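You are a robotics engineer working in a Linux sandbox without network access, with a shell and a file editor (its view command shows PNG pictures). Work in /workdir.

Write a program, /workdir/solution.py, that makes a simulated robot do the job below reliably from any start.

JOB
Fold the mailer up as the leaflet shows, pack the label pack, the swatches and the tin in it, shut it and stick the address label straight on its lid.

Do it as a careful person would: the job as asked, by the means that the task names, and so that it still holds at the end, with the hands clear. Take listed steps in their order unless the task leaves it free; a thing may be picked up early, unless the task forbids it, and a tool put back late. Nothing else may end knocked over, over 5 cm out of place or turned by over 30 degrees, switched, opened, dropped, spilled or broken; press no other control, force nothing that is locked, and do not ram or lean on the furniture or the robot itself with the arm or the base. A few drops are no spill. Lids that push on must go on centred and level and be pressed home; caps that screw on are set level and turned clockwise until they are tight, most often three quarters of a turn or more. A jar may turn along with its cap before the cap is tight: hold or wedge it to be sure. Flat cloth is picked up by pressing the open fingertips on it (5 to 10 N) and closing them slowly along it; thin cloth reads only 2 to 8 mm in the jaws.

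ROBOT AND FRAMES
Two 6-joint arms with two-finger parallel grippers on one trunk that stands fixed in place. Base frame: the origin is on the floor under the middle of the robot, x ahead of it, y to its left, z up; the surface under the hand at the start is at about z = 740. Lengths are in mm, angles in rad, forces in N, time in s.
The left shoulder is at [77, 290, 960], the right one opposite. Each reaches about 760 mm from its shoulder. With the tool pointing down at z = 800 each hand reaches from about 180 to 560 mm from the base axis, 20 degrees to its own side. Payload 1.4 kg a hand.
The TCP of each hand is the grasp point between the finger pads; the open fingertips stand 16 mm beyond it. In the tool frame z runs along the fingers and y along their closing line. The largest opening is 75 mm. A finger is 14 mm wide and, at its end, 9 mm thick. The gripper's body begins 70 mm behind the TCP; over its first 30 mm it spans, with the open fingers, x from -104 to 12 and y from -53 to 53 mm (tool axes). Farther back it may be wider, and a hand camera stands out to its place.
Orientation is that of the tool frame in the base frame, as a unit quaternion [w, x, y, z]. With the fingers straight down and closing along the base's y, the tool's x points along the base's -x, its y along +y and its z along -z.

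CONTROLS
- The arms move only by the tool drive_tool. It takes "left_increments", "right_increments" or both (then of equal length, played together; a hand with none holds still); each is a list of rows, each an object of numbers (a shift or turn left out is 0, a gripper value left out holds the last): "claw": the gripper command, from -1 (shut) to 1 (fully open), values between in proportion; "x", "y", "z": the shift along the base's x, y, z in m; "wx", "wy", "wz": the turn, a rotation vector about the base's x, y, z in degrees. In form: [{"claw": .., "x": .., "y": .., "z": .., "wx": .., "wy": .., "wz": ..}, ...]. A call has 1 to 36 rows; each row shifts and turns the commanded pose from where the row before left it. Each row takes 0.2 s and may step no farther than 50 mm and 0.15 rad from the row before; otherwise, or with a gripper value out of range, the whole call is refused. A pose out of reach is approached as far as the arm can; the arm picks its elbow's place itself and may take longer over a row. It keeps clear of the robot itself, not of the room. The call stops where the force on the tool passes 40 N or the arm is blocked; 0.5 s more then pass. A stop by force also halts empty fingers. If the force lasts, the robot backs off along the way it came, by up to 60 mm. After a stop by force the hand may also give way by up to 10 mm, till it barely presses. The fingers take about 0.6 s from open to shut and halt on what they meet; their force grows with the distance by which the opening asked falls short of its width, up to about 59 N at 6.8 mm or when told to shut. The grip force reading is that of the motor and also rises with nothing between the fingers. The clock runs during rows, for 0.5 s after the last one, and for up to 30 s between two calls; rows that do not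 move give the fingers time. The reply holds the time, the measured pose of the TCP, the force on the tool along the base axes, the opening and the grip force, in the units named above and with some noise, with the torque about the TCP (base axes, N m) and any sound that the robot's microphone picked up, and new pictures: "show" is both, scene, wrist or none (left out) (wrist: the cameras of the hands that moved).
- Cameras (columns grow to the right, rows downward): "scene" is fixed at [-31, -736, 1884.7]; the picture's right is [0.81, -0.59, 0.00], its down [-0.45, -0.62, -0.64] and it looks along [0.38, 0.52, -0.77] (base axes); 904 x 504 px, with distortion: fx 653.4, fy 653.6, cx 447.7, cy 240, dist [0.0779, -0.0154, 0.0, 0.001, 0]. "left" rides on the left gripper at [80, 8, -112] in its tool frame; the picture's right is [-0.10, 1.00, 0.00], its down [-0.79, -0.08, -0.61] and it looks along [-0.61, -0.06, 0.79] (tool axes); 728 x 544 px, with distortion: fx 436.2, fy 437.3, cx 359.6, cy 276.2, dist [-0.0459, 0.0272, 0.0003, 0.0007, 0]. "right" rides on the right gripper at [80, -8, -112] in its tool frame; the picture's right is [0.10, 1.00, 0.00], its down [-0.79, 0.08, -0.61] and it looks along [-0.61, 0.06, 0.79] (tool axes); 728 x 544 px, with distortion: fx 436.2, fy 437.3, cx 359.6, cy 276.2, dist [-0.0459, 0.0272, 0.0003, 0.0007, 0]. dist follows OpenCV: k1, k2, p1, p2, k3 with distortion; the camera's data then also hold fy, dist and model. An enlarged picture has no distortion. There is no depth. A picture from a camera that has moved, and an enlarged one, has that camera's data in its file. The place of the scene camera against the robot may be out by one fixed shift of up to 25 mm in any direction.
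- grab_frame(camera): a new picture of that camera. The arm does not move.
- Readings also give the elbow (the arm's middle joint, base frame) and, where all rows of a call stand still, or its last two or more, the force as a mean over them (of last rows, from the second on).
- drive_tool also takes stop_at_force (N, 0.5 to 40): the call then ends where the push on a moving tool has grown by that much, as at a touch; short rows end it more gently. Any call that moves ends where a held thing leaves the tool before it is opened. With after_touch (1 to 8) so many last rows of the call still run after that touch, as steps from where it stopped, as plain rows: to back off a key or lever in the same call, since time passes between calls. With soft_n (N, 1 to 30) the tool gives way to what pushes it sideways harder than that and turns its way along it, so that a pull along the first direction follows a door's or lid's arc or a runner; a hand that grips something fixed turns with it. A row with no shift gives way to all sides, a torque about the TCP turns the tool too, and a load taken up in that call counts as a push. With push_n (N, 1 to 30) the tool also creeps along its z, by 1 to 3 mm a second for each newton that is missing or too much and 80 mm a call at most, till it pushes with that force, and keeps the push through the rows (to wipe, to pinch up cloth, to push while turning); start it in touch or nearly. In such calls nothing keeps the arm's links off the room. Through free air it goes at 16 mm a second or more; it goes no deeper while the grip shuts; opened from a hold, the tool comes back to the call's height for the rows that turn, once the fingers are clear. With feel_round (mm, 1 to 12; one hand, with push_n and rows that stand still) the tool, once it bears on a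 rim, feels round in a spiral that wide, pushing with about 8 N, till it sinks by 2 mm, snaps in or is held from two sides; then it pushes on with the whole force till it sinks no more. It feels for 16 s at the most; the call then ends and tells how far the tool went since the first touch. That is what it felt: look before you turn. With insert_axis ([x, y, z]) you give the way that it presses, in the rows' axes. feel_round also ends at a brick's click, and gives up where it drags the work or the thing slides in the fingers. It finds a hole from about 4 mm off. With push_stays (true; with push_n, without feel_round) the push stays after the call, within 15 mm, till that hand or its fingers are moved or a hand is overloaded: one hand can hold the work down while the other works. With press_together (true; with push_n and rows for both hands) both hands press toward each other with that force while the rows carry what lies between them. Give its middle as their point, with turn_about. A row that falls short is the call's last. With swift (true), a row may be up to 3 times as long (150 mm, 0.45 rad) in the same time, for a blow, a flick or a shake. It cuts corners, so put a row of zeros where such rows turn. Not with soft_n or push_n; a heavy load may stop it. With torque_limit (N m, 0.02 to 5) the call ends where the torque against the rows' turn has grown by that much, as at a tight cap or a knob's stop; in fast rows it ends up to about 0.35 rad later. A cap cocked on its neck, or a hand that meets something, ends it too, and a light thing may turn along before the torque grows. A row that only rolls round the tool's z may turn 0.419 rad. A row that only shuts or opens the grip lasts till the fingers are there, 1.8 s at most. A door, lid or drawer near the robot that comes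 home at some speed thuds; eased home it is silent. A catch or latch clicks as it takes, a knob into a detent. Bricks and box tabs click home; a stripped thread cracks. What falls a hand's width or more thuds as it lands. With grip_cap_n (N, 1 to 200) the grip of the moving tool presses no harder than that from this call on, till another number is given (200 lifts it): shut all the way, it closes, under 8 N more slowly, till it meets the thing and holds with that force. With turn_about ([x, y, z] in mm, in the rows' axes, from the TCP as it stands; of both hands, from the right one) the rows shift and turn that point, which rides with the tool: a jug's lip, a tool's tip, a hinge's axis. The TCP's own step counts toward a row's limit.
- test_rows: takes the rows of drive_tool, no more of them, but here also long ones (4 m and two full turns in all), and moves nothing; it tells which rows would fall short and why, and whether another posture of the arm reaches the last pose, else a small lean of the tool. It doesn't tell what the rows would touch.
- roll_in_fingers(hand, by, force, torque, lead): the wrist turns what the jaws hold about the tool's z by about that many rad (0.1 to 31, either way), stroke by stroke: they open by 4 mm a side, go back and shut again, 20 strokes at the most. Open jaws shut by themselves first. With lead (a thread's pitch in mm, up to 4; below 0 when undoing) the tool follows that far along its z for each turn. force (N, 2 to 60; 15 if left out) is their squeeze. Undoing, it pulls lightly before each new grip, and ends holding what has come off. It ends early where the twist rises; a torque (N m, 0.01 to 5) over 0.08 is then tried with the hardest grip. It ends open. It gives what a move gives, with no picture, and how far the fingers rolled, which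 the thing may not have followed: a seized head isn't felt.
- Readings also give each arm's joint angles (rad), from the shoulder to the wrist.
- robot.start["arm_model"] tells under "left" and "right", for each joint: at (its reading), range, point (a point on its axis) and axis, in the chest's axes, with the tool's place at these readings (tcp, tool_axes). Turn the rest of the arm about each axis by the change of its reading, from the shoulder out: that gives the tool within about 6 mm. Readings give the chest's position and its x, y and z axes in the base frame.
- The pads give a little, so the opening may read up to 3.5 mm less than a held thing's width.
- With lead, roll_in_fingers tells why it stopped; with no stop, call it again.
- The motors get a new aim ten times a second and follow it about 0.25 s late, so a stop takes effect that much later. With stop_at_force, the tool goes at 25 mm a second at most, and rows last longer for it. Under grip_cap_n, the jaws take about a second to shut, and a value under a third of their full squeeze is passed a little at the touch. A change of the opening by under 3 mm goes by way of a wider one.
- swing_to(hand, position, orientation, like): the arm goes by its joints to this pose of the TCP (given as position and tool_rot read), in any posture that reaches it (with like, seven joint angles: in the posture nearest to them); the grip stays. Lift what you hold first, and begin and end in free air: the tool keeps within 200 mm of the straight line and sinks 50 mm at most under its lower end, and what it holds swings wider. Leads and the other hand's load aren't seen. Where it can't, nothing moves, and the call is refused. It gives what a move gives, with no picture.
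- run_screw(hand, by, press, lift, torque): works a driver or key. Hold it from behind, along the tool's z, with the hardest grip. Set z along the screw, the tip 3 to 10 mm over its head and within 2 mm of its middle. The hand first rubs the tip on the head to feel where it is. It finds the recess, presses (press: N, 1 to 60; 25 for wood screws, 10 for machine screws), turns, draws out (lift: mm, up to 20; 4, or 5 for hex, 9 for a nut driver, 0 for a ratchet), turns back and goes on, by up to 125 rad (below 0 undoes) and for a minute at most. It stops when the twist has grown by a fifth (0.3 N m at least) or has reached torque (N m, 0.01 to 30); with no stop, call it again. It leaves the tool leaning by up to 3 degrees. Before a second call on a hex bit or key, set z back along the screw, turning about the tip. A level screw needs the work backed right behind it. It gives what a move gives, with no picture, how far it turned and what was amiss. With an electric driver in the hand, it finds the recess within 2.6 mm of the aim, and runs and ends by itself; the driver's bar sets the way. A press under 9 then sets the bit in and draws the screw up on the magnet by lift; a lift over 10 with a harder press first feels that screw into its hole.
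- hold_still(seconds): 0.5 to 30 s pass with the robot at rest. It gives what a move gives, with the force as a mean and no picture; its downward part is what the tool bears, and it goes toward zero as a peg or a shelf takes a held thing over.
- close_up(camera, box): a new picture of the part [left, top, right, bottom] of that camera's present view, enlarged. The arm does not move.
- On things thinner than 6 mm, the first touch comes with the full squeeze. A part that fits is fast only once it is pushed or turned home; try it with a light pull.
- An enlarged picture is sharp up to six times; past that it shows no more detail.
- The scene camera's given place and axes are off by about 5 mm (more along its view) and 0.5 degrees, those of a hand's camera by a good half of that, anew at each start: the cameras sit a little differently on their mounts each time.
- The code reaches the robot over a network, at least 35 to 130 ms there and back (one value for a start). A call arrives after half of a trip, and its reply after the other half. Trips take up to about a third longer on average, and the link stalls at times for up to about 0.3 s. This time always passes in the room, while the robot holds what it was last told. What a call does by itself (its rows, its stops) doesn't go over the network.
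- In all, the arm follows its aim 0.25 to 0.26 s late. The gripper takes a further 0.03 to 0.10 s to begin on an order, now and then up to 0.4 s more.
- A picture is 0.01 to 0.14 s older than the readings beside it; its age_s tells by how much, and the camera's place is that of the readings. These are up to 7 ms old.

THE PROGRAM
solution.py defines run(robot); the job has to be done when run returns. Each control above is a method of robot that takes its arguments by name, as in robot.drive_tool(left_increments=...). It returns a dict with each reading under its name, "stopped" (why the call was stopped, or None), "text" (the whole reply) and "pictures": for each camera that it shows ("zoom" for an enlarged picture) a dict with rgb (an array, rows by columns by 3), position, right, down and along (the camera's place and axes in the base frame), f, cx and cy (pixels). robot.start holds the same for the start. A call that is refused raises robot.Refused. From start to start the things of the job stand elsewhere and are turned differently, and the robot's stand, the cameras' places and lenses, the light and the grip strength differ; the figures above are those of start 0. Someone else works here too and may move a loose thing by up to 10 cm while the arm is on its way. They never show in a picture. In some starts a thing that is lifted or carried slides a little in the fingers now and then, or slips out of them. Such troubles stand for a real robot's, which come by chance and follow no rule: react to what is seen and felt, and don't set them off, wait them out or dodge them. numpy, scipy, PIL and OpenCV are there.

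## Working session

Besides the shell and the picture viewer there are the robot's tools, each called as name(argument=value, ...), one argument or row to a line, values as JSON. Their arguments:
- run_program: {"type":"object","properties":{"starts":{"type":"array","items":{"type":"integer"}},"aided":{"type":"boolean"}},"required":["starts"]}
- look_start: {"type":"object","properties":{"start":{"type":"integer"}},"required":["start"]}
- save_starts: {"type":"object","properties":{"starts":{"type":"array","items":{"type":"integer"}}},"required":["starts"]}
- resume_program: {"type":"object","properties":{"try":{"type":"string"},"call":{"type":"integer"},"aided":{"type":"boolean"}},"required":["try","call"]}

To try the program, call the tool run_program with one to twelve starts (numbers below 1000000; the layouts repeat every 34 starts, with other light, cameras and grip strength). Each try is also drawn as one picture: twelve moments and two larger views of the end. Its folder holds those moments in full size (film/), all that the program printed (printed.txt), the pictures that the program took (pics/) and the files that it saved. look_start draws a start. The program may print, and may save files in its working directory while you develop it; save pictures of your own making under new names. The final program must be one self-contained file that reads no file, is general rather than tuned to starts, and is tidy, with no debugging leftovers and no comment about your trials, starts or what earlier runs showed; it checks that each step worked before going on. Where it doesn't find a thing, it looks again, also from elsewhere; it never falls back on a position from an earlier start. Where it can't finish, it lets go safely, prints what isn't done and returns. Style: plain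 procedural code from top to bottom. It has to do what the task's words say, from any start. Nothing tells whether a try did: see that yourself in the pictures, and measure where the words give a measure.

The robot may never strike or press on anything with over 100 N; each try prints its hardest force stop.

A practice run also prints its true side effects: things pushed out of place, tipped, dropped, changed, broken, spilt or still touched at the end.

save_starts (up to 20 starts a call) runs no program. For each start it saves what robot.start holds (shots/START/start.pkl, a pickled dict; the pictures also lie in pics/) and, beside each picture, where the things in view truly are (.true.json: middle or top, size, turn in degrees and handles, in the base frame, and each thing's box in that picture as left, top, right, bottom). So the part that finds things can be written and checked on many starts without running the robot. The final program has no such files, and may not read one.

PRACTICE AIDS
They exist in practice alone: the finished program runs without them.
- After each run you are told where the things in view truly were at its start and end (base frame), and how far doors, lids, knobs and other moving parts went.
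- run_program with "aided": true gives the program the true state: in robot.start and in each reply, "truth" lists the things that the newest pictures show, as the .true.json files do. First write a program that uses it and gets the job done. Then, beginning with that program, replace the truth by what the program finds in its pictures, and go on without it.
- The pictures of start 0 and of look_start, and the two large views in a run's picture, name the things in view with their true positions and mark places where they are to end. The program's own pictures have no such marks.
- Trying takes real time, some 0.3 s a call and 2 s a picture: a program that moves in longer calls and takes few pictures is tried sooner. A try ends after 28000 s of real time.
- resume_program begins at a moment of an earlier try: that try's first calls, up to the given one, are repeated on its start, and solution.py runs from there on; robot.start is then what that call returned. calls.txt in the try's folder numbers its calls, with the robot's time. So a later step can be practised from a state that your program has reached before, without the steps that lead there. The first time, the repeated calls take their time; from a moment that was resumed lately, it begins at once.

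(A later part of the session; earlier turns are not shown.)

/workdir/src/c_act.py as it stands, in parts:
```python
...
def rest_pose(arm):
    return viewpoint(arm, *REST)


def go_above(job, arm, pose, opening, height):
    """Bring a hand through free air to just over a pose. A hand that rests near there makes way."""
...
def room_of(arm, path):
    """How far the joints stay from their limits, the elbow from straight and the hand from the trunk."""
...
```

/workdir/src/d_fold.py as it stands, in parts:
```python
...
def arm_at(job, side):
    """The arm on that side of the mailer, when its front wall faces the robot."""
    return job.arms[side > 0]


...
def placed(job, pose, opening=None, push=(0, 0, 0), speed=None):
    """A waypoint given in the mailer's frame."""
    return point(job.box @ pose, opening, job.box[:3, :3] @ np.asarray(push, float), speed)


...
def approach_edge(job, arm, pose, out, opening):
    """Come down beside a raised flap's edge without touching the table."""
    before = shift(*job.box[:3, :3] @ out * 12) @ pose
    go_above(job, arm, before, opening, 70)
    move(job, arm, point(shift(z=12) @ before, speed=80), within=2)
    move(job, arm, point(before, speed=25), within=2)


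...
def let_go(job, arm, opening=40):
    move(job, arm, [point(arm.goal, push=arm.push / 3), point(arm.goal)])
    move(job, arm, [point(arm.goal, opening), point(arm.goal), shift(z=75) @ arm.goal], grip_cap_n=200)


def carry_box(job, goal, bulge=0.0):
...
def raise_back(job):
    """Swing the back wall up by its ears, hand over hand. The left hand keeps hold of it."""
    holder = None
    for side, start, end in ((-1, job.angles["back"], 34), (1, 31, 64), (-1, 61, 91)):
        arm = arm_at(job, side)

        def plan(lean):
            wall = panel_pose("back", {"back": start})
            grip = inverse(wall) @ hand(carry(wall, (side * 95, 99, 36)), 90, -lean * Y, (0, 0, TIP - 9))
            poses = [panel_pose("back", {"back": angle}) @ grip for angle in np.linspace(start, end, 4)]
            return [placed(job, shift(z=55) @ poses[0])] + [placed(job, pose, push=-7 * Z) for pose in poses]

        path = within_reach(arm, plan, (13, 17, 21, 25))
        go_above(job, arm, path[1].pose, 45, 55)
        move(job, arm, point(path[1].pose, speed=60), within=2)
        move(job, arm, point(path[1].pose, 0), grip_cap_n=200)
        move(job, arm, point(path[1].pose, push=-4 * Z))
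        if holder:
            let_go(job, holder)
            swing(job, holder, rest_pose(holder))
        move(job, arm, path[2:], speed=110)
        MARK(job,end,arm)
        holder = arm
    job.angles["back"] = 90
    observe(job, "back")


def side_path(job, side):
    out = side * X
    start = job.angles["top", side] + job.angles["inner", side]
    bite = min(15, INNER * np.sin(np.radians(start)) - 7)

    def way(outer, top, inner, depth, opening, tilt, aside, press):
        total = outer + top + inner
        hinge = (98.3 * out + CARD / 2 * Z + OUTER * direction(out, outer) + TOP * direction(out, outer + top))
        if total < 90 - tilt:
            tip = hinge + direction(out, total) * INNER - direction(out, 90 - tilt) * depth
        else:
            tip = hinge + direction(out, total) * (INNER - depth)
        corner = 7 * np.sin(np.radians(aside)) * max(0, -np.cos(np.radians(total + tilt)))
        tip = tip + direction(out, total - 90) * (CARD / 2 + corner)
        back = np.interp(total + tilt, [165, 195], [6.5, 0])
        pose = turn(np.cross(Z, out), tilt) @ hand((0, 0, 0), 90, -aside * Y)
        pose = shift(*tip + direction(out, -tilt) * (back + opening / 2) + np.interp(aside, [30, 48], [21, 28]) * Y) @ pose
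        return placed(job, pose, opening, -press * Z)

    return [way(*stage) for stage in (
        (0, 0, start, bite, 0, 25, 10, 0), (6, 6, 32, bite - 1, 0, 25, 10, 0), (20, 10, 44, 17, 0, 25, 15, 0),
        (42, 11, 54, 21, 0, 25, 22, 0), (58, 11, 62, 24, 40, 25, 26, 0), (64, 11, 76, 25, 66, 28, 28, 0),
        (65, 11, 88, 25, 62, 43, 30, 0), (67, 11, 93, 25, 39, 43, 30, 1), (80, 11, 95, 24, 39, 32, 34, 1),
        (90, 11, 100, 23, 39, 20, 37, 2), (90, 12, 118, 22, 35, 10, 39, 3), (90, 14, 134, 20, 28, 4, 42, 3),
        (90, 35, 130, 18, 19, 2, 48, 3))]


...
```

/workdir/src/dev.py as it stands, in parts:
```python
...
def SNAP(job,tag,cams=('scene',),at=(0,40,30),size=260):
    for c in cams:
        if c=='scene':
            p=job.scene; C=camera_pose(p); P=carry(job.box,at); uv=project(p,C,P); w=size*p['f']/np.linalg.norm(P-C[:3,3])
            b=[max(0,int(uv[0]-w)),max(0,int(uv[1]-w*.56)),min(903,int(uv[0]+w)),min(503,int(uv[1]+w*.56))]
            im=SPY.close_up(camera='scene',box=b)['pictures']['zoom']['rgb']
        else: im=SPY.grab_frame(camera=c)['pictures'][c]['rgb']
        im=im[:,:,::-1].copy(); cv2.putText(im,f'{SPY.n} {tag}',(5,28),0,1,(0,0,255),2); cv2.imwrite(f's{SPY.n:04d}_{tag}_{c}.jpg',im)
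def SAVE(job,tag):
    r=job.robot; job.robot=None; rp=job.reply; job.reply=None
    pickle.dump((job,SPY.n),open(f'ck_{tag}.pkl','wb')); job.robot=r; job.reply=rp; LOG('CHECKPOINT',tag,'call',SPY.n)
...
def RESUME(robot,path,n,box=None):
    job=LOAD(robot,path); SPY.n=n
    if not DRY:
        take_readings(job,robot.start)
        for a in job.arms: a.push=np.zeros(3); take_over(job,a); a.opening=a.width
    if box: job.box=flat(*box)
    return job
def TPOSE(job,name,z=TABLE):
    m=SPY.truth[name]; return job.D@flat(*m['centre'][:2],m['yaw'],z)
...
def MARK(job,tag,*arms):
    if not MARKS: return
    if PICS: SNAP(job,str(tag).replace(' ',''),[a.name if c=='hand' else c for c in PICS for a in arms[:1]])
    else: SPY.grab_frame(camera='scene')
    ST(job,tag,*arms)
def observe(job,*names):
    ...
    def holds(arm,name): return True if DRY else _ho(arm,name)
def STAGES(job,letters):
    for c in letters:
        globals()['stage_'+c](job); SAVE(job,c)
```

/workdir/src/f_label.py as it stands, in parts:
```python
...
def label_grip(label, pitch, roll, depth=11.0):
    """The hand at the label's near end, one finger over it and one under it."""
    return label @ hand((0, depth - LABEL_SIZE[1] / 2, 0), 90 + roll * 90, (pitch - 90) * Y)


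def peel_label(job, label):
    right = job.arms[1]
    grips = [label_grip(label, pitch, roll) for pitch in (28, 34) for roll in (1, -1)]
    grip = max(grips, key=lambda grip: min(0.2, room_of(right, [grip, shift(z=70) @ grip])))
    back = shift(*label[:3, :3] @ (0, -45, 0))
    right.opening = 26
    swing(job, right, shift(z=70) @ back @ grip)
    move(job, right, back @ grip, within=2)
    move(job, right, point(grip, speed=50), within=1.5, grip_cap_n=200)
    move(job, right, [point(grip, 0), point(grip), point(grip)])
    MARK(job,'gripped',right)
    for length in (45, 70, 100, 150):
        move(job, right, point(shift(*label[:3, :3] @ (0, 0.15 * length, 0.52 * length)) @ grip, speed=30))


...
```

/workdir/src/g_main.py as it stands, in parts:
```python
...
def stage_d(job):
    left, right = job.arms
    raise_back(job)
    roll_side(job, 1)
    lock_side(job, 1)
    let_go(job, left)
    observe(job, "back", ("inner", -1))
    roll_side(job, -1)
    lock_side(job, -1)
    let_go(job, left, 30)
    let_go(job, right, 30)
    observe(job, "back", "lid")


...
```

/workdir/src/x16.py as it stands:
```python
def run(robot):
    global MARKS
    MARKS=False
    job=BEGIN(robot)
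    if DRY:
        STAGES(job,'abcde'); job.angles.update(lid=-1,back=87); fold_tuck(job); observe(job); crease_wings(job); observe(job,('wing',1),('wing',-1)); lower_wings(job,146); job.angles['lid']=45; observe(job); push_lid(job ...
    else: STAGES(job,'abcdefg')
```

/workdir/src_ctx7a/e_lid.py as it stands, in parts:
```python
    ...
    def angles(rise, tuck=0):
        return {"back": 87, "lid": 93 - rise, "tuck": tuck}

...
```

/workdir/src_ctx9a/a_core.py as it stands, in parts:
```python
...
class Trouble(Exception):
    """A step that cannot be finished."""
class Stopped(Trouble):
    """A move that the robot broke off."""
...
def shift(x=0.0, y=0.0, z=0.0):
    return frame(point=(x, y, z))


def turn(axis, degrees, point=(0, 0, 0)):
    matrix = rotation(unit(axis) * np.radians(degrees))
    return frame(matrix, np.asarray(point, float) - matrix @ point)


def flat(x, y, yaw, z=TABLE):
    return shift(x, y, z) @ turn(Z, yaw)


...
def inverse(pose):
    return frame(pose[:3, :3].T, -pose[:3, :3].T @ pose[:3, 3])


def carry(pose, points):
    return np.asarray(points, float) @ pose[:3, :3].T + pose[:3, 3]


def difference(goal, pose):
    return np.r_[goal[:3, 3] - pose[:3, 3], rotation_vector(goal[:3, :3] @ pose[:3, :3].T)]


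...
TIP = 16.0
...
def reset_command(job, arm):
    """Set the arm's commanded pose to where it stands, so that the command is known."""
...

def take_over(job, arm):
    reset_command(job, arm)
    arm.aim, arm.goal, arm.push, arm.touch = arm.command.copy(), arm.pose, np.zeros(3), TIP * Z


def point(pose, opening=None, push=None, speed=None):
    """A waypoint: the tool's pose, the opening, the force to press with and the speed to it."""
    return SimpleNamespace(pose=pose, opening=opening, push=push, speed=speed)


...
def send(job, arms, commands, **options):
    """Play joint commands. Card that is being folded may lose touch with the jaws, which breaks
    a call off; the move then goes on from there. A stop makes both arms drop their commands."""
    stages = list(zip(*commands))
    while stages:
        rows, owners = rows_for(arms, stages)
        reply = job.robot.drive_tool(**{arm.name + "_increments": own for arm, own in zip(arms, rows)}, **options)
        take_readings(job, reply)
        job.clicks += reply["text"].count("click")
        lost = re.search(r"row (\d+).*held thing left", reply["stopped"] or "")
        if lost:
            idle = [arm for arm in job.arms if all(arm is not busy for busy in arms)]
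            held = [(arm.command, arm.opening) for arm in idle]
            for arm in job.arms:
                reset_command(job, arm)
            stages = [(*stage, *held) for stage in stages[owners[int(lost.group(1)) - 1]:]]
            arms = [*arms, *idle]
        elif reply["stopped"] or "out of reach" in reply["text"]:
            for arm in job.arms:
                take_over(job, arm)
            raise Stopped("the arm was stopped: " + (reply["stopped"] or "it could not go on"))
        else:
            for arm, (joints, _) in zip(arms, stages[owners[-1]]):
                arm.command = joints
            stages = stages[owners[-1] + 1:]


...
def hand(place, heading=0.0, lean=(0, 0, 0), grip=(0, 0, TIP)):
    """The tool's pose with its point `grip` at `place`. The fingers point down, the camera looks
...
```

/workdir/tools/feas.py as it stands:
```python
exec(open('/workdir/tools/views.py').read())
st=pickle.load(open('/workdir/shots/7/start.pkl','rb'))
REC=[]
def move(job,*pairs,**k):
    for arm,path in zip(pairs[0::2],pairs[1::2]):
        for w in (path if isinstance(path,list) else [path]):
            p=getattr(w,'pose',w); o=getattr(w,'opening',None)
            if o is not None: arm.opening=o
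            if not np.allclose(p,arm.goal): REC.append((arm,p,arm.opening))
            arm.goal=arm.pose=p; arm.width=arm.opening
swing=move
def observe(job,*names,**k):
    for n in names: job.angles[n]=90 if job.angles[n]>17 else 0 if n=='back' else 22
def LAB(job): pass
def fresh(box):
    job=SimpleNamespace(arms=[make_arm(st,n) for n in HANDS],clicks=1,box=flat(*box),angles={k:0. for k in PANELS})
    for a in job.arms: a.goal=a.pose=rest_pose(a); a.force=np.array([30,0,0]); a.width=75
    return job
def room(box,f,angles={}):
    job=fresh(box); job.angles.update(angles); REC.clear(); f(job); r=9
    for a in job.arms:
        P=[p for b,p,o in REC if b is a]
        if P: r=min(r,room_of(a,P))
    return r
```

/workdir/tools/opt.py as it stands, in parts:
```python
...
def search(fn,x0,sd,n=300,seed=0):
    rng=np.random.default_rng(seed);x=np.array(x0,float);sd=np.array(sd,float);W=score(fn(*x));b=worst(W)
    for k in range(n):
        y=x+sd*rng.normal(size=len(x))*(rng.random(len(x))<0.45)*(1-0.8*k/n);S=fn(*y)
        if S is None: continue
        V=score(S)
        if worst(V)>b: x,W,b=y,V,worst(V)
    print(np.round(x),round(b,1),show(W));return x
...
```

```bash
cd /workdir && python3 - <<'E'
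p='src/f_label.py'; s=open(p).read()
s=s.replace('''    grips = [label_grip(label, pitch, roll) for pitch in (28, 34) for roll in (1, -1)]
    grip = max(grips, key=lambda grip: min(0.2, room_of(right, [grip, shift(z=70) @ grip])))
    back = shift(*label[:3, :3] @ (0, -45, 0))
''','''    back = shift(*label[:3, :3] @ (0, -30, 0))
    grips = [label_grip(label, pitch, roll) for pitch in (28, 34, 40, 46) for roll in (-1, 1)]
    grip = max(grips, key=lambda grip: min(0.15, room_of(right, [back @ grip, grip, shift(z=70) @ grip])))
''')
open(p,'w').write(s)
E
./mk x16.py; for j in 30 22; do (JOB=/workdir/v/job$j.pkl python3 -W ignore tools/dry.py $j 2>&1 | grep -E '!!|EXC|time|rror' | cut -c1-170); done
```

```text
time 591
time 605
```

run_program(
  starts=[22],
  aided=true,
)

```text
start 22: the program ran to its end; ended at 666 s after 413 calls; force stops 1, the hardest at 40 N; side effects: sample box left dust is still touched; sample box left back ear is still touched; sample box right roll is still touched; sample box right inner is still touched; picture: runs/081_start22/film.png
truly, at the start (base frame, mm): mailer middle [446.0, -28.0, 741.0], turned 153.0 degrees; label pack middle [492.0, 183.0, 748.0], turned -113.0 degrees; mailer inside top [445.0, -32.0, 743.0], turned 153.0 degrees; swatches middle [419.0, 288.0, 748.0], turned 114.0 degrees; tin middle [391.0, -359.0, 748.0], turned -179.0 degrees; address label middle [551.0, -434.0, 815.0], turned -93.0 degrees; mailer right lid wing middle [265.0, -137.0, 741.0], turned to 0.0 degrees (shut 90.0, open 0.0); mailer lid middle [364.0, -187.0, 741.0], turned to -0.0 degrees (shut 90.0, open 0.0); mailer tuck flap middle [324.0, -263.0, 741.0], turned to -0.0 degrees (shut 90.0, open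 0.0); mailer right back ear middle [298.0, -51.0, 741.0], turned to 0.0 degrees (shut 90.0, open 0.0); mailer back wall middle [405.0, -109.0, 741.0], turned to -0.0 degrees (shut 90.0, open 0.0); mailer left lid wing middle [461.0, -239.0, 741.0], turned to 0.0 degrees (shut 90.0, open 0.0); mailer right outer wall middle [331.0, 32.0, 741.0], turned to -0.0 degrees (shut 90.0, open 0.0); mailer right wall top middle [300.0, 48.0, 741.0], turned to -0.0 degrees (shut 90.0, open 0.0); mailer left back ear middle [513.0, -163.0, 741.0], turned to 0.0 degrees (shut 90.0, open 0.0); mailer right inner wall middle [270.0, 64.0, 741.0], turned to -0.0 degrees (shut 90.0, open 0.0)
truly, at the end (base frame, mm): mailer middle [406.0, -5.0, 742.0], turned -84.0 degrees; mailer inside top [410.0, -5.0, 743.0], turned -84.0 degrees; tin middle [403.0, -401.0, 748.0], turned 174.0 degrees; address label middle [551.0, -434.0, 815.0], turned -93.0 degrees; mailer right wall top middle [415.0, -102.0, 808.0], turned to 18.0 degrees (shut 90.0, open 0.0); mailer left back ear middle [428.0, 95.0, 771.0], turned to 84.7 degrees (shut 90.0, open 0.0); mailer right inner wall middle [414.0, -88.0, 783.0], turned to 137.2 degrees (shut 90.0, open 0.0); mailer right outer wall middle [416.0, -103.0, 773.0], turned to 90.4 degrees (shut 90.0, open 0.0); mailer right back ear middle [447.0, -96.0, 771.0], turned to 90.8 degrees (shut 90.0, open 0.0); mailer left front ear middle [365.0, 85.0, 771.0], turned to 91.7 degrees (shut 90.0, open 0.0); mailer right lid wing middle [476.0, -109.0, 863.0], turned to -1.5 degrees (shut 90.0, open 0.0); mailer left outer wall middle [393.0, 124.0, 742.0], turned to 0.5 degrees (shut 90.0, open 0.0); mailer right front ear middle [383.0, -103.0,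 771.0], turned to 90.9 degrees (shut 90.0, open 0.0); mailer left lid wing middle [455.0, 110.0, 863.0], turned to -2.6 degrees (shut 90.0, open 0.0); mailer left wall top middle [390.0, 159.0, 742.0], turned to 0.3 degrees (shut 90.0, open 0.0); mailer back wall middle [464.0, 0.0, 773.0], turned to 91.5 degrees (shut 90.0, open 0.0)
truly, parts that move: mailer right lid wing turns from 90 (shut) to 0 (open) degrees: 0 at the start, -2.4 to 0.9 on the way, -1.5 at the end; mailer lid turns from 90 (shut) to 0 (open) degrees: -0 at the start, -7.8 to 0.1 on the way, -5.2 at the end; mailer tuck flap turns from 90 (shut) to 0 (open) degrees: -0 at the start, -0 to 0.7 on the way, 0.6 at the end; mailer right back ear turns from 90 (shut) to 0 (open) degrees: 0 at the start, 0 to 172 on the way, 90.8 at the end; mailer back wall turns from 90 (shut) to 0 (open) degrees: -0 at the start, -0 to 92.3 on the way, 91.5 at the end; mailer left lid wing turns from 90 (shut) to 0 (open) degrees: 0 at the start, -2.6 to 0.3 on the way, -2.6 at the end; mailer right outer wall turns from 90 (shut) to 0 (open) degrees: -0 at the start, -0.2 to 90.4 on the way, 90.4 at the end; mailer right wall top turns from 90 (shut) to 0 (open) degrees: -0 at the start, -1.9 to 18.2 on the way, 18 at the end
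```

```bash
cd /workdir && cat $(./last)/log.txt | sed -E 's/[a-zA-Z]+~-?[0-9]+ //g' | cut -c1-170 | tail -50
```

```text
[46 61s] survey 19 0.53 edge 296 first [400.  25.] 180 0 second [385. -20.] -94
[56 92s] park label pack [492.9 178.9 740. ] [512. 332. 740.] 0
[69 109s] park swatches [420.6 285.5 740. ] [388. 332. 740.] 0
[82 126s] park tin [ 386.5 -358.1  740. ] [ 396. -400.  740.] 0
[91 136s] ==>  box=[446, -28, 741],153,t0
[100 152s] ==> rW=1 box=[410, 39, 742],-177,t0
[109 166s] ==> T=1 rW=1 box=[401, 27, 742],-179,t0
[109 166s] CHECKPOINT a call 109
[123 190s] ==> F=12 T=1 rW=1 box=[400, 29, 742],-179,t0
[134 213s] ==> F=21 T=1 rW=1 box=[400, 32, 742],-180,t0
[154 243s] ==> F=81 T=1 lfe=-26 rfe=-29 rW=1 box=[400, 32, 741],-180,t0
[171 268s] ==> F=87 T=1 lfe=-27 rfe=-31 rW=1 box=[401, 32, 741],-180,t0
[182 288s] ==> lfe=-27 rfe=-31 box=[386, -16, 741],-93,t0
[182 288s] CHECKPOINT b call 182
[197 313s] ==> lfe=-27 rfe=-31 rP=1 rI=8 box=[386, -18, 742],-93,t0
[210 337s] ==> lfe=-27 rfe=-31 rI=17 box=[386, -19, 742],-93,t0
[221 359s] ==> lfe=-27 lP=1 lI=12 rfe=-31 rI=17 box=[386, -17, 741],-93,t0
[232 381s] ==> lfe=-27 lI=24 rfe=-31 rI=17 box=[385, -17, 742],-93,t0
[246 406s] ==> lfe=-27 lI=24 rfe=-31 rbe=14 rI=17 box=[385, -19, 742],-93,t0
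[259 431s] ==> F=86 lfe=-27 lI=24 rfe=-31 rbe=23 rI=17 box=[384, -22, 742],-93,t0
[274 456s] ==> F=86 lfe=-27 lI=24 rfe=-30 rbe=90 rI=17 box=[384, -22, 741],-93,t0
[287 479s] ==> lfe=-27 lbe=14 lI=24 rfe=-30 rbe=90 rI=17 box=[384, -19, 742],-93,t0
[302 502s] ==> lfe=-27 lbe=22 lI=24 rfe=-30 rbe=90 rI=17 box=[384, -16, 742],-93,t0
[320 529s] ==> lfe=-27 lbe=90 lI=24 rfe=-30 rbe=90 rI=17 box=[385, -16, 741],-93,t0
[339 556s] ==> F=87 lfe=-27 lbe=90 lI=24 rfe=90 rbe=90 rI=17 box=[386, -16, 742],-94,t0
[359 585s] ==> lfe=92 lbe=90 lI=24 rfe=90 rbe=90 rI=17 box=[385, -15, 742],-94,t0
[359 585s] CHECKPOINT c call 359
[396 639s] ==> F=87 B=92 L=-6 lfe=92 lbe=91 lO=1 lI=24 box=[381, -15, 742],-95,t0
[410 664s]    ~ stopped in row 4 (right hand): the force on the tool passed its limit at 40 N (the readings are from after the stop); the commanded pose is now the measur
[412 666s] EXC Stopped('the arm was stopped: stopped in row 4 (right hand): the force on the tool passed its limit at 40 N (the readings are from after the stop); the com
[413 666s] lfe=92 lbe=85 lW=-3 rfe=91 rbe=91 rO=90 rP=18 rI=137 rW=-2 box=[406, -5, 742],-84,t0
```

```bash
cd /workdir && cat > tools/rc.py <<'E'
"""rc.py RUN FROM TO [hand]: tip place, error and force in the box frame of the last observation"""
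exec(open('/workdir/tools/views.py').read())
def every(p):
    f=open(p,'rb')
    try:
        while 1: yield pickle.load(f)
    except EOFError: return
run=glob.glob(f'/workdir/runs/{sys.argv[1]}*')[0]; a,b=map(int,sys.argv[2:4])
S=[s for s in every(run+'/states.pkl') if s[0]<=a] if os.path.exists(run+'/states.pkl') else []
if S: n,T,D=S[-1]; m=T['mailer']; I=inverse(D@flat(*m['centre'][:2],m['yaw']))
else: I=inverse(flat(*eval(os.environ['BOX'])))
rows={}
for n,name,cmd,aim,q,lag,push,F,M,P in every(run+'/rec.pkl'):
    if a<=n<=b and (len(sys.argv)<5 or name[0]==sys.argv[4]): rows.setdefault(n,{})[name]=f'{name[0]} tip{carry(I@P,TIP*Z).round().astype(int)} push{(I[:3,:3]@push).round().astype(int)} F{(I[:3,:3]@F).round().astype(int)} dq{((q-aim)*1e3).round().astype(int)}'
for n,r in rows.items(): print(n,'  '.join(r.values()))
E
python3 tools/rc.py 081 396 412; sed -n '403,413p' runs/081_start22/calls.txt | cut -c1-120
```

```text
397 l tip[-94  33  42] push[ 0  0 -7] F[ 1  1 10] dq[ -1 -22 -15  37  -9  -3]  r tip[241  17  73] push[0 0 0] F[0 1 0] dq[ -3   4   3  11   1 -24]
398 l tip[-94  33  42] push[ 0  0 -7] F[0 1 9] dq[ -1 -23 -11  31 -10  -3]  r tip[240  15  15] push[0 0 0] F[0 0 1] dq[-3  0 13  1  2  6]
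399 l tip[-94  33  42] push[ 0  0 -7] F[1 2 8] dq[ -1 -23 -11  31 -10  -3]  r tip[241  20  15] push[0 0 0] F[ 0 -2  1] dq[-4  2  7 -8  3  1]
400 l tip[-94  33  42] push[ 0  0 -7] F[1 2 8] dq[ -1 -23 -11  31 -10  -3]  r tip[241  23  17] push[0 0 0] F[ 0 -1 -2] dq[-3  2 -1 -8  2 -5]
401 l tip[-94  33  42] push[ 0  0 -7] F[0 3 7] dq[ -1 -23 -11  31 -10  -3]  r tip[240  22  17] push[0 0 0] F[-1  0 -2] dq[-2  0  1 -4  3 -3]
402 l tip[-94  33  42] push[ 0  0 -7] F[0 2 6] dq[ -1 -22 -11  31 -10  -3]  r tip[241  21   5] push[0 0 0] F[3 0 6] dq[ -3   4  -6   8   4 -14]
403 l tip[-94  33  42] push[ 0  0 -7] F[1 2 7] dq[ -1 -23 -11  30 -10  -4]  r tip[242  21   5] push[0 0 0] F[4 4 2] dq[ -3   3  -7   9   7 -14]
404 l tip[-94  33  42] push[ 0  0 -7] F[-1  0  8] dq[ -1 -23 -11  30 -10  -4]  r tip[241  21   5] push[0 0 0] F[4 2 2] dq[-3 -1  2 -2  7 -7]
405 l tip[-94  33  42] push[ 0  0 -7] F[0 1 9] dq[ -1 -23 -11  30 -10  -4]  r tip[238  24   6] push[0 0 0] F[ 1 -2  0] dq[  0   0   1 -13  -5  13]
406 l tip[-94  33  42] push[ 0  0 -7] F[1 1 7] dq[ -1 -23 -11  30 -10  -4]  r tip[238  22   5] push[0 0 0] F[-1 -2  0] dq[ -2   4  -2  -3 -10  -8]
407 l tip[-107   37   42] push[ 0  0 -7] F[-3  4  4] dq[-18 -21  -4  24  28   3]  r tip[76 41 60] push[ 0  0 -3] F[ 7 -9 20] dq[-18 -77 -34  35 -43   3]
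408 l tip[-107   37   42] push[ 0  0 -7] F[-4  4  5] dq[-19 -21  -4  24  27   2]  r tip[77 43 61] push[ 0  0 -3] F[  6 -11  22] dq[ 14 -58   2 -65  41 -18]
409 l tip[-111   38   42] push[ 0  0 -7] F[-4  2  8] dq[-22 -20  -2  23  40   8]  r tip[77 68 65] push[  0   0 -10] F[ 3 -7 22] dq[  10  -43  -17 -148   97  -21]
410 l tip[-112   40   44] push[ 0  0 -7] F[0 0 0] dq[-24 -22  -3  20  47  17]  r tip[77 73 75] push[  0   0 -33] F[ 2 -2  3] dq[  14  -57  -16 -175  133  -21]
411 l tip[-112   41   44] push[ 0  0 -7] F[-1  1  0] dq[-27 -22  -3  19  46  21]  r tip[78 73 76] push[  0   0 -33] F[ 2 -2  4] dq[  14  -57  -15 -182  138  -26]
412 l tip[-112   41   44] push[0 0 0] F[0 1 0] dq[-2 -1  1 -3  1  5]  r tip[78 74 76] push[  0   0 -33] F[ 2 -2  2] dq[  14  -58  -17 -180  139  -25]
403 647.7 s drive_tool
404 648.5 s drive_tool
405 649.3 s drive_tool
406 650.1 s drive_tool
407 658.7 s drive_tool
408 660.0 s drive_tool
409 662.3 s drive_tool
410 664.3 s drive_tool
411 665.0 s swing_to
412 665.8 s swing_to
413 665.9 s grab_frame
```

View /workdir/runs/081_start22/film.png

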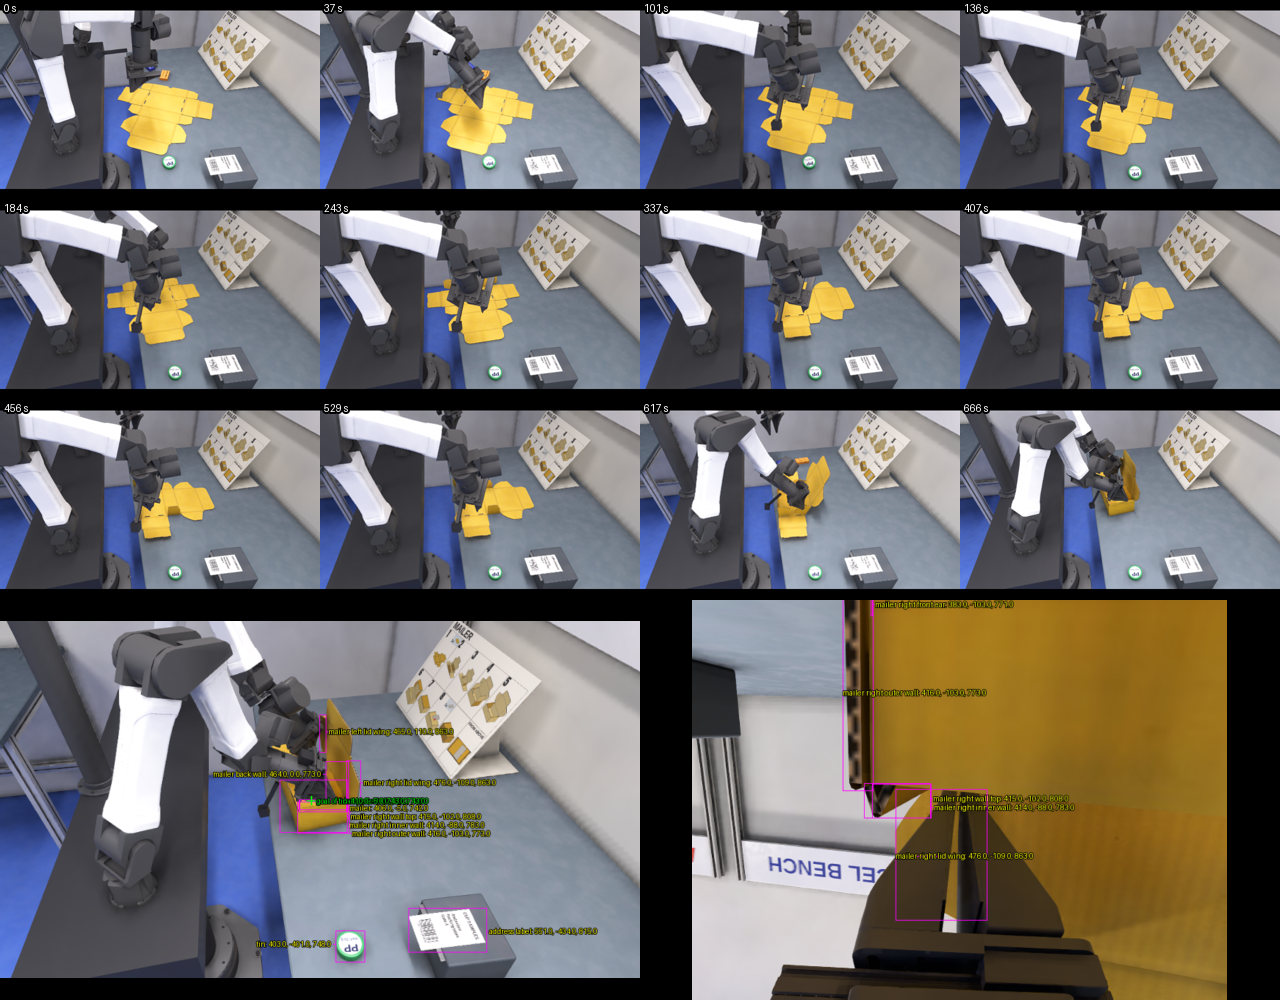

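```bash
cd /workdir && cat > src/x17.py <<'E'
def roll_side(job, side):
    arm = arm_at(job, side)
    path = side_path(job, side)
    approach_edge(job, arm, path[0].pose, side * X, 0)
    for a,b in((0,3),(3,4),(4,5),(5,6),(6,7),(7,8),(8,9),(9,10),(10,13)):
        move(job, arm, path[a:b], speed=70, grip_cap_n=200); SNAP(job,f'r{b}',[arm.name]); MARK(job,b,arm,arm_at(job,-side))
def run(robot):
    job=RESUME(robot,'/workdir/runs/081_start22/ck_c.pkl',359); L,R=job.arms
    for a in job.arms: a.goal=rest_pose(a)
    raise_back(job); SAVE(job,'c2')
    roll_side(job,1)
E
./mk x17.py; cat tools/sheet.py
```

```text
import sys,glob,cv2,numpy as np,os
d=os.environ.get('D') or sorted(glob.glob('/workdir/runs/*/'))[-1]
pats=sys.argv[2:] or ['s0*.jpg','s1*.jpg'];cols=int(sys.argv[1]) if len(sys.argv)>1 else 3
fs=sorted(set(f for p in pats for f in glob.glob(os.path.join(d,p))));W=int(os.environ.get('W',1500))//cols;H=int(W*.66)
def fit(i):
    s=min(W/i.shape[1],H/i.shape[0]);i=cv2.resize(i,None,fx=s,fy=s,interpolation=cv2.INTER_AREA)[:H,:W];o=np.zeros((H,W,3),np.uint8);o[:i.shape[0],:i.shape[1]]=i;return o
ims=[fit(cv2.imread(f)) for f in fs]
while len(ims)%cols: ims.append(ims[0]*0)
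cv2.imwrite('/workdir/v/a.png',np.vstack([np.hstack(ims[i:i+cols]) for i in range(0,len(ims),cols)]));print(len(fs))
```

resume_program(
  try="081_start22",
  call=359,
  aided=true,
)

```text
start 22: the program ran to its end; ended at 667 s after 74 calls; force stops 0; side effects: sample box left dust is still touched; sample box left back ear is still touched; sample box right side is still touched; sample box right inner is still touched; picture: runs/082_start22/film.png
truly, at the start (base frame, mm): mailer middle [446.0, -28.0, 741.0], turned 153.0 degrees; label pack middle [492.0, 183.0, 748.0], turned -113.0 degrees; mailer inside top [445.0, -32.0, 743.0], turned 153.0 degrees; swatches middle [419.0, 288.0, 748.0], turned 114.0 degrees; tin middle [391.0, -359.0, 748.0], turned -179.0 degrees; address label middle [551.0, -434.0, 815.0], turned -93.0 degrees; mailer right lid wing middle [265.0, -137.0, 741.0], turned to 0.0 degrees (shut 90.0, open 0.0); mailer lid middle [364.0, -187.0, 741.0], turned to -0.0 degrees (shut 90.0, open 0.0); mailer tuck flap middle [324.0, -263.0, 741.0], turned to -0.0 degrees (shut 90.0, open 0.0); mailer right back ear middle [298.0, -51.0, 741.0], turned to 0.0 degrees (shut 90.0, open 0.0); mailer back wall middle [405.0, -109.0, 741.0], turned to -0.0 degrees (shut 90.0, open 0.0); mailer left lid wing middle [461.0, -239.0, 741.0], turned to 0.0 degrees (shut 90.0, open 0.0); mailer right outer wall middle [331.0, 32.0, 741.0], turned to -0.0 degrees (shut 90.0, open 0.0); mailer right wall top middle [300.0, 48.0, 741.0], turned to -0.0 degrees (shut 90.0, open 0.0); mailer left back ear middle [513.0, -163.0, 741.0], turned to 0.0 degrees (shut 90.0, open 0.0); mailer right inner wall middle [270.0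, 64.0, 741.0], turned to -0.0 degrees (shut 90.0, open 0.0)
truly, at the end (base frame, mm): mailer middle [381.0, -11.0, 741.0], turned -92.0 degrees; label pack middle [508.0, 338.0, 748.0], turned -175.0 degrees; swatches middle [388.0, 337.0, 748.0], turned -174.0 degrees; tin middle [403.0, -399.0, 748.0], turned 174.0 degrees; address label middle [551.0, -434.0, 815.0], turned -93.0 degrees; mailer right inner wall middle [379.0, -95.0, 781.0], turned to 134.7 degrees (shut 90.0, open 0.0); mailer right outer wall middle [378.0, -109.0, 773.0], turned to 90.4 degrees (shut 90.0, open 0.0); mailer left back ear middle [416.0, 84.0, 771.0], turned to 88.1 degrees (shut 90.0, open 0.0); mailer right wall top middle [378.0, -107.0, 808.0], turned to 24.7 degrees (shut 90.0, open 0.0); mailer right front ear middle [344.0, -104.0, 773.0], turned to 90.1 degrees (shut 90.0, open 0.0); mailer left front ear middle [350.0, 85.0, 773.0], turned to 89.7 degrees (shut 90.0, open 0.0); mailer left lid wing middle [446.0, 98.0, 862.0], turned to -2.2 degrees (shut 90.0, open 0.0); mailer right lid wing middle [439.0, -123.0, 862.0], turned to -1.5 degrees (shut 90.0, open 0.0); mailer back wall middle [439.0, -12.0, 773.0], turned to 91.5 degrees (shut 90.0, open 0.0); mailer left inner wall middle [387.0, 186.0, 755.0], turned to 22.3 degrees (shut 90.0, open 0.0); mailer front wall middle [321.0, -9.0, 773.0], turned to 87.6 degrees (shut 90.0, open 0.0)
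truly, parts that move: mailer right lid wing turns from 90 (shut) to 0 (open) degrees: 0 at the start, -1.5 to 0.8 on the way, -1.5 at the end; mailer lid turns from 90 (shut) to 0 (open) degrees: -0 at the start, -10.1 to 0.1 on the way, -4.6 at the end; mailer tuck flap turns from 90 (shut) to 0 (open) degrees: -0 at the start, -0 to 0.5 on the way, 0.4 at the end; mailer right back ear turns from 90 (shut) to 0 (open) degrees: 0 at the start, 0 to 172 on the way, 90.1 at the end; mailer back wall turns from 90 (shut) to 0 (open) degrees: -0 at the start, -0.1 to 92.3 on the way, 91.5 at the end; mailer left lid wing turns from 90 (shut) to 0 (open) degrees: 0 at the start, -2.2 to 0.4 on the way, -2.2 at the end; mailer right outer wall turns from 90 (shut) to 0 (open) degrees: -0 at the start, -0.2 to 90.4 on the way, 90.4 at the end; mailer right wall top turns from 90 (shut) to 0 (open) degrees: -0 at the start, -0.6 to 24.7 on the way, 24.7 at the end
```

```bash
cd /workdir && cat $(./last)/log.txt | sed -E 's/[a-zA-Z]+~-?[0-9]+ //g; s/ +/ /g; s/[lr][fb]e=[0-9]+ //g; s/lI=[0-9]+ //; s/[lr]W=-?[0-9]+ //g; s/ l:tip\[[^]]*\]//' | cut -c1-200 | tail -10; W=1400 python3 tools/sheet.py 3 's04*_r[4-9]_right.jpg'
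```

```text
[399 643s] CHECKPOINT c2 call 399
[409 654s] 3 r:tip[188.4 22.7 64.7] err[5.5 1.7 0.1] F[ 1.9 2.4 -0.6] w0 err[-1.5 -3.5 2.1] F[0.2 2.2 5.5] w2 F=88 B=92 L=-6 rO=16 rI=41 box=[379, -13, 742],-93,t0
[412 655s] 4 r:tip[153.7 22.5 84.7] err[6.9 1.5 0. ] F[ 0.7 2.6 -0.4] w0 err[-2.1 -3.5 2.1] F[1.3 2.6 6.3] w2 B=92 L=-6 rO=32 rP=14 rI=55 box=[380, -12, 742],-93,t0
[415 656s] 5 r:tip[141.4 22.6 82.1] err[3.7 1.6 2. ] F[1.5 1.6 0.4] w40 err[-2.5 -3.5 2. ] F[1.2 2.2 5.4] w2 F=88 B=92 L=-6 rO=48 rP=14 rI=64 box=[380, -12, 742],-93,t0
[418 658s] 6 r:tip[134.5 22.7 67.7] err[ 3. 1.7 -1.1] F[1.4 0.2 3.5] w66 err[-2.7 -3.6 2. ] F[0.6 1.2 6.2] w2 F=88 B=92 L=-6 rO=55 rP=13 rI=80 box=[380, -12, 742],-92,t0
[421 659s] 7 r:tip[121. 23. 56.] err[ 4.2 2. -2.2] F[0.6 1. 1.4] w62 err[-3. -3.6 2. ] F[1.5 2.8 5.9] w2 B=92 lO=1 rO=58 rP=11 rI=92 box=[380, -12, 741],-92,t0
[424 661s] 8 r:tip[111.6 23.4 63.4] err[6.9 2.4 0.7] F[ 2.4 -0.2 -1.1] w39 err[-3.1 -3.7 2. ] F[1. 2.4 4.7] w2 B=92 lO=1 rO=58 rP=9 rI=98 box=[380, -11, 741],-92,t0
[427 662s] 9 r:tip[92.6 23.5 62.8] err[3.3 1. 2. ] F[ 2.1 -1.6 0.1] w39 err[-3.3 -3.8 1.9] F[1.1 2.3 6.6] w2 B=92 L=-6 rO=76 rP=8 rI=98 box=[380, -11, 741],-92,t0
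[430 664s] 10 r:tip[84.4 24.9 55.7] err[5.4 1.2 0.1] F[ 3.1 -3.1 4.6] w40 err[-3.7 -3.5 2.2] F[0.8 1.4 9.1] w2 B=92 L=-5 rO=82 rP=8 rI=109 box=[381, -11, 741],-92,t0
[433 667s] 13 r:tip[87.2 29.9 35.7] err[-3.2 1.9 6. ] F[ 1.6 -4.6 11.8] w20 err[-4.4 -3.4 2.4] F[-0.9 1.4 6.9] w2 F=88 B=92 rO=90 rP=25 rI=135 box=[381, -11, 741],-92,t0
6
```

View /workdir/v/a.png

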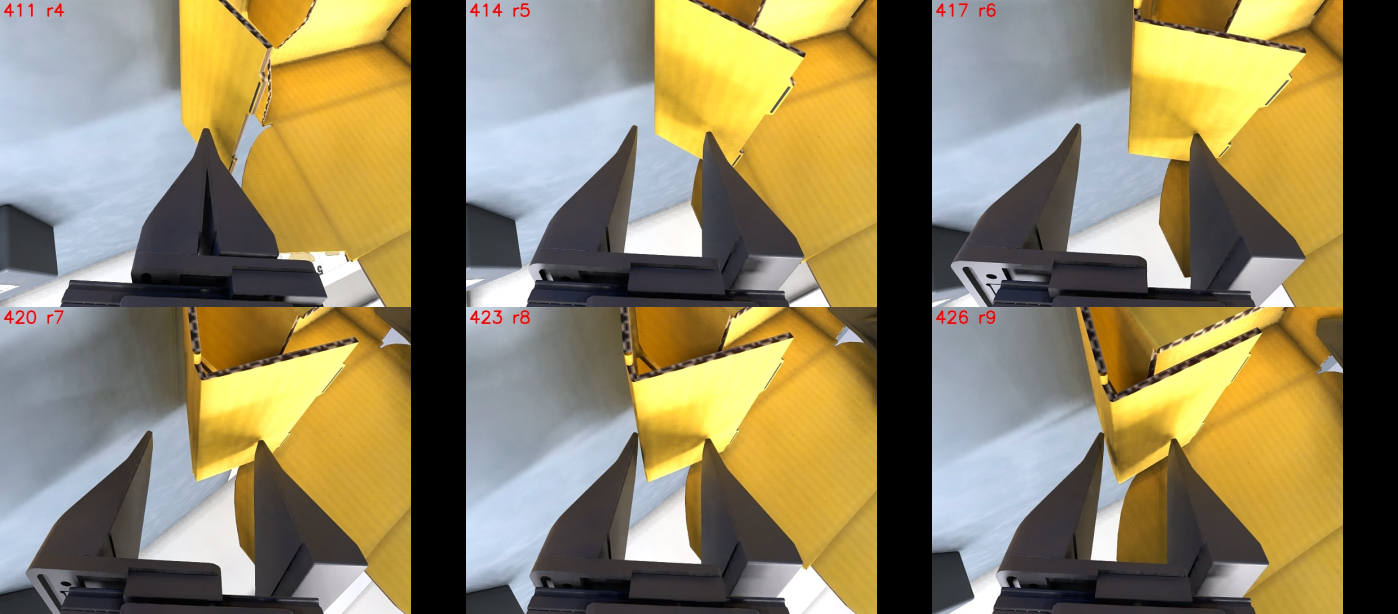

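```bash
cd /workdir && python3 - <<'E'
p='src/a_core.py'; s=open(p).read()
a=s.index("        lost = re.search"); b=s.index("def move(job")
s=s[:a]+'''        if not reply["stopped"] and "out of reach" not in reply["text"]:
            for arm, (joints, _) in zip(arms, stages[owners[-1]]):
                arm.command = joints
            stages = stages[owners[-1] + 1:]
            continue
        idle = [arm for arm in job.arms if all(arm is not busy for busy in arms)]
        held = [(arm.command, arm.opening) for arm in idle]
        lost = re.search(r"row (\\d+).*held thing left", reply["stopped"] or "")
        for arm in job.arms:
            reset_command(job, arm)
        if not lost:
            for arm in arms:
                take_over(job, arm, reset=False)
            if idle and idle[0].push.any() and np.linalg.norm(idle[0].force) < 30:
                send(job, idle, [held])
            elif idle:
                take_over(job, idle[0], reset=False)
            raise Stopped("the arm was stopped: " + (reply["stopped"] or "it could not go on"))
        stages = [(*stage, *held) for stage in stages[owners[int(lost.group(1)) - 1]:]]
        arms = [*arms, *idle]


'''+s[b:]
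s=s.replace('''def take_over(job, arm):
    reset_command(job, arm)
''','''def take_over(job, arm, reset=True):
    if reset:
        reset_command(job, arm)
''')
open(p,'w').write(s)
p='src/d_fold.py'; s=open(p).read()
s=s.replace('''        (42, 11, 54, 21, 0, 25, 22, 0), (58, 11, 62, 24, 40, 25, 26, 0), (64, 11, 76, 25, 66, 28, 28, 0),
        (65, 11, 88, 25, 62, 43, 30, 0), (67, 11, 93, 25, 39, 43, 30, 1), (80, 11, 95, 24, 39, 32, 34, 1),
        (90, 11, 100, 23, 39, 20, 37, 2),''','''        (42, 11, 54, 21, 0, 25, 22, 0), (56, 11, 63, 24, 40, 25, 24, 0), (61, 11, 79, 25, 66, 32, 24, 0),
        (62, 11, 94, 25, 66, 52, 24, 0), (64, 11, 98, 25, 42, 53, 24, 1), (80, 11, 96, 24, 40, 42, 30, 1),
        (90, 11, 100, 23, 39, 26, 36, 2),''').replace("(90, 12, 118, 22, 35, 10, 39, 3)","(90, 12, 118, 22, 35, 12, 39, 3)")
s=s.replace('''    job.angles["back"] = 90
''','''    move(job, holder, point(holder.goal, push=-10 * Z))
    job.angles["back"] = 90
''')
a=s.index("def roll_side(")
s=s[:a]+'''def roll_side(job, side):
    """Lift a side flap by its edge and roll it over the ears. Tells if the jaws then straddle the wall."""
    arm = arm_at(job, side)
    path = side_path(job, side)
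    if job.angles["outer", side] < 20:
        approach_edge(job, arm, path[0].pose, side * X, 0)
    else:
        path = path[2:]
        go_above(job, arm, path[0].pose, 0, 60)
    move(job, arm, path, speed=70, grip_cap_n=200)
    MARK(job,'rolled',arm,arm_at(job,-side))
    return carry(inverse(job.box) @ arm.pose, TIP * Z)[2] < 48


def lock_side(job, side):
    """Squeeze a rolled wall together and press on it with the palm; it slips down as the grip
    eases, till its tabs click. The hand stays on the wall to hold the mailer."""
    arm = arm_at(job, side)

    def way(height, opening, press, tilt=4):
        pose = turn(Y, -side * tilt, (side * 95, 0, 35)) @ hand((side * 95, 36, height), 90, -52 * Y)
        return placed(job, pose, opening, -press * Z)

    job.clicks = 0
    for press in (33, 35, 37, 39, 41, 43):
        arm.touch = np.array([0, 0, -85.0])
        try:
            if not arm.push[2] < -10:
                move(job, arm, [way(22, 20, 4), way(18, 18, 10)], speed=40)
            move(job, arm, [way(17, None, 14), way(17, 0, 14), way(16, 0, press - 8), way(16, 0, press)], grip_cap_n=200)
            MARK(job,press,arm)
            move(job, arm, [way(16, 0, press)] * 3, grip_cap_n=1)
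            move(job, arm, [way(16, arm.width + 4.5, press)] * 2, grip_cap_n=200)
        except Stopped:
            pass
        MARK(job,press,arm)
        if job.clicks:
            break
    move(job, arm, [point(arm.goal, 17, 0.7 * arm.push), way(17, 17, 14), way(17, 17, 14, -2)], grip_cap_n=200)
    return job.clicks > 0


def fold_side(job, side):
    """Roll a side wall and lock it, while the other hand holds the mailer."""
    arm = arm_at(job, side)
    for _ in range(4):
        if roll_side(job, side) and lock_side(job, side):
            job.angles.update({("outer", side): 90, ("top", side): 85, ("inner", side): 95})
            return
        let_go(job, arm, 60)
        observe(job, ("outer", side), ("inner", side))
    raise Trouble("a side wall did not lock")


'''
s=s.replace('''    move(job, arm, [point(arm.goal, opening), point(arm.goal), shift(z=75) @ arm.goal], grip_cap_n=200)
''','''    move(job, arm, [point(arm.goal, opening), point(arm.goal), shift(z=75) @ arm.goal], grip_cap_n=200)
    arm.touch = TIP * Z
''')
open(p,'w').write(s)
p='src/g_main.py'; s=open(p).read()
s=s.replace('''    roll_side(job, 1)
    lock_side(job, 1)
''','''    fold_side(job, 1)
''').replace('''    roll_side(job, -1)
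    lock_side(job, -1)
''','''    fold_side(job, -1)
''')
open(p,'w').write(s)
p='src/dev.py'; s=open(p).read()
s=s.replace("def STAGES(","    _ls=lock_side\n    def lock_side(job,side): return _ls(job,side) or DRY\ndef STAGES(")
s=s.replace("a.opening=a.width\n","a.opening=a.width\n        for a in job.arms:\n            if np.abs(difference(a.goal,rest_pose(a))[:3]).max()<25: a.goal=rest_pose(a)\n")
open(p,'w').write(s)
E
./mk x16.py; for j in 4 12; do (JOB=/workdir/v/job$j.pkl python3 -W ignore tools/dry.py $j 2>&1 | grep -E '!!|EXC|time|rror' | cut -c1-170); done
cat > /tmp/f2.py <<'E'
exec(open('/workdir/tools/feas.py').read())
def side(j,s): j.angles['inner',s]=22; roll_side(j,s)
for yaw in (-100,-94,-82):
  print(yaw,[[round(room((cx,cy,yaw),lambda j:[side(j,s) for s in(1,-1)]),2) for cy in(-70,0,70)] for cx in(365,415)])
E
python3 /tmp/f2.py | sed 's/np.float64//g'
cat > src/x17.py <<'E'
def run(robot):
    job=RESUME(robot,'/workdir/runs/081_start22/ck_c.pkl',359); L,R=job.arms
    STAGES(job,'defg')
E
./mk x17.py
```

```text
time 588
time 596
-100 [[(0.33), (0.37), (0.39)], [(0.54), (0.58), (0.58)]]
-94 [[(0.43), (0.44), (0.44)], [(0.61), (0.68), (0.63)]]
-82 [[(0.4), (0.4), (0.37)], [(0.62), (0.62), (0.58)]]
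```

resume_program(
  try="081_start22",
  call=359,
  aided=true,
)

```text
start 22: the program ran to its end; ended at 852 s after 195 calls; force stops 7, the hardest at 46 N; side effects: sample box left dust is still touched; sample box left back ear is still touched; picture: runs/083_start22/film.png
truly, at the start (base frame, mm): mailer middle [446.0, -28.0, 741.0], turned 153.0 degrees; label pack middle [492.0, 183.0, 748.0], turned -113.0 degrees; mailer inside top [445.0, -32.0, 743.0], turned 153.0 degrees; swatches middle [419.0, 288.0, 748.0], turned 114.0 degrees; tin middle [391.0, -359.0, 748.0], turned -179.0 degrees; address label middle [551.0, -434.0, 815.0], turned -93.0 degrees; mailer right lid wing middle [265.0, -137.0, 741.0], turned to 0.0 degrees (shut 90.0, open 0.0); mailer lid middle [364.0, -187.0, 741.0], turned to -0.0 degrees (shut 90.0, open 0.0); mailer tuck flap middle [324.0, -263.0, 741.0], turned to -0.0 degrees (shut 90.0, open 0.0); mailer right back ear middle [298.0, -51.0, 741.0], turned to 0.0 degrees (shut 90.0, open 0.0); mailer back wall middle [405.0, -109.0, 741.0], turned to -0.0 degrees (shut 90.0, open 0.0); mailer left lid wing middle [461.0, -239.0, 741.0], turned to 0.0 degrees (shut 90.0, open 0.0); mailer right outer wall middle [331.0, 32.0, 741.0], turned to -0.0 degrees (shut 90.0, open 0.0); mailer right wall top middle [300.0, 48.0, 741.0], turned to -0.0 degrees (shut 90.0, open 0.0); mailer left back ear middle [513.0, -163.0, 741.0], turned to 0.0 degrees (shut 90.0, open 0.0); mailer right inner wall middle [270.0, 64.0, 741.0], turned to -0.0 degrees (shut 90.0, open 0.0)
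truly, at the end (base frame, mm): mailer middle [403.0, -14.0, 741.0], turned -81.0 degrees; label pack middle [508.0, 338.0, 748.0], turned -175.0 degrees; mailer inside top [407.0, -13.0, 743.0], turned -81.0 degrees; tin middle [403.0, -399.0, 748.0], turned 174.0 degrees; address label middle [551.0, -434.0, 815.0], turned -93.0 degrees; mailer left back ear middle [419.0, 89.0, 771.0], turned to 80.3 degrees (shut 90.0, open 0.0); mailer left outer wall middle [383.0, 114.0, 742.0], turned to 0.3 degrees (shut 90.0, open 0.0); mailer left front ear middle [351.0, 74.0, 775.0], turned to 89.5 degrees (shut 90.0, open 0.0); mailer left lid wing middle [449.0, 105.0, 862.0], turned to -5.6 degrees (shut 90.0, open 0.0); mailer left wall top middle [377.0, 149.0, 742.0], turned to 0.7 degrees (shut 90.0, open 0.0); mailer back wall middle [461.0, -5.0, 773.0], turned to 91.5 degrees (shut 90.0, open 0.0); mailer left inner wall middle [372.0, 180.0, 754.0], turned to 22.2 degrees (shut 90.0, open 0.0); mailer lid middle [464.0, -4.0, 862.0], turned to -5.4 degrees (shut 90.0, open 0.0); mailer front wall middle [341.0, -24.0, 772.0], turned to 81.4 degrees (shut 90.0, open 0.0); mailer tuck flap middle [470.0, -3.0, 947.0], turned to 0.3 degrees (shut 90.0, open 0.0); mailer right back ear middle [450.0, -103.0, 771.0], turned to 89.6 degrees (shut 90.0, open 0.0)
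truly, parts that move: mailer right lid wing turns from 90 (shut) to 0 (open) degrees: 0 at the start, -1.5 to 0.6 on the way, -0.3 at the end; mailer lid turns from 90 (shut) to 0 (open) degrees: -0 at the start, -11 to -0 on the way, -5.4 at the end; mailer tuck flap turns from 90 (shut) to 0 (open) degrees: -0 at the start, -0 to 0.4 on the way, 0.3 at the end; mailer right back ear turns from 90 (shut) to 0 (open) degrees: 0 at the start, 0 to 90.3 on the way, 89.6 at the end; mailer back wall turns from 90 (shut) to 0 (open) degrees: -0 at the start, -0.1 to 92.3 on the way, 91.5 at the end; mailer left lid wing turns from 90 (shut) to 0 (open) degrees: 0 at the start, -5.6 to 0.3 on the way, -5.6 at the end; mailer right outer wall turns from 90 (shut) to 0 (open) degrees: -0 at the start, -0 to 90.5 on the way, 51.9 at the end; mailer right wall top turns from 90 (shut) to 0 (open) degrees: -0 at the start, -2 to 70 on the way, 38.1 at the end
```

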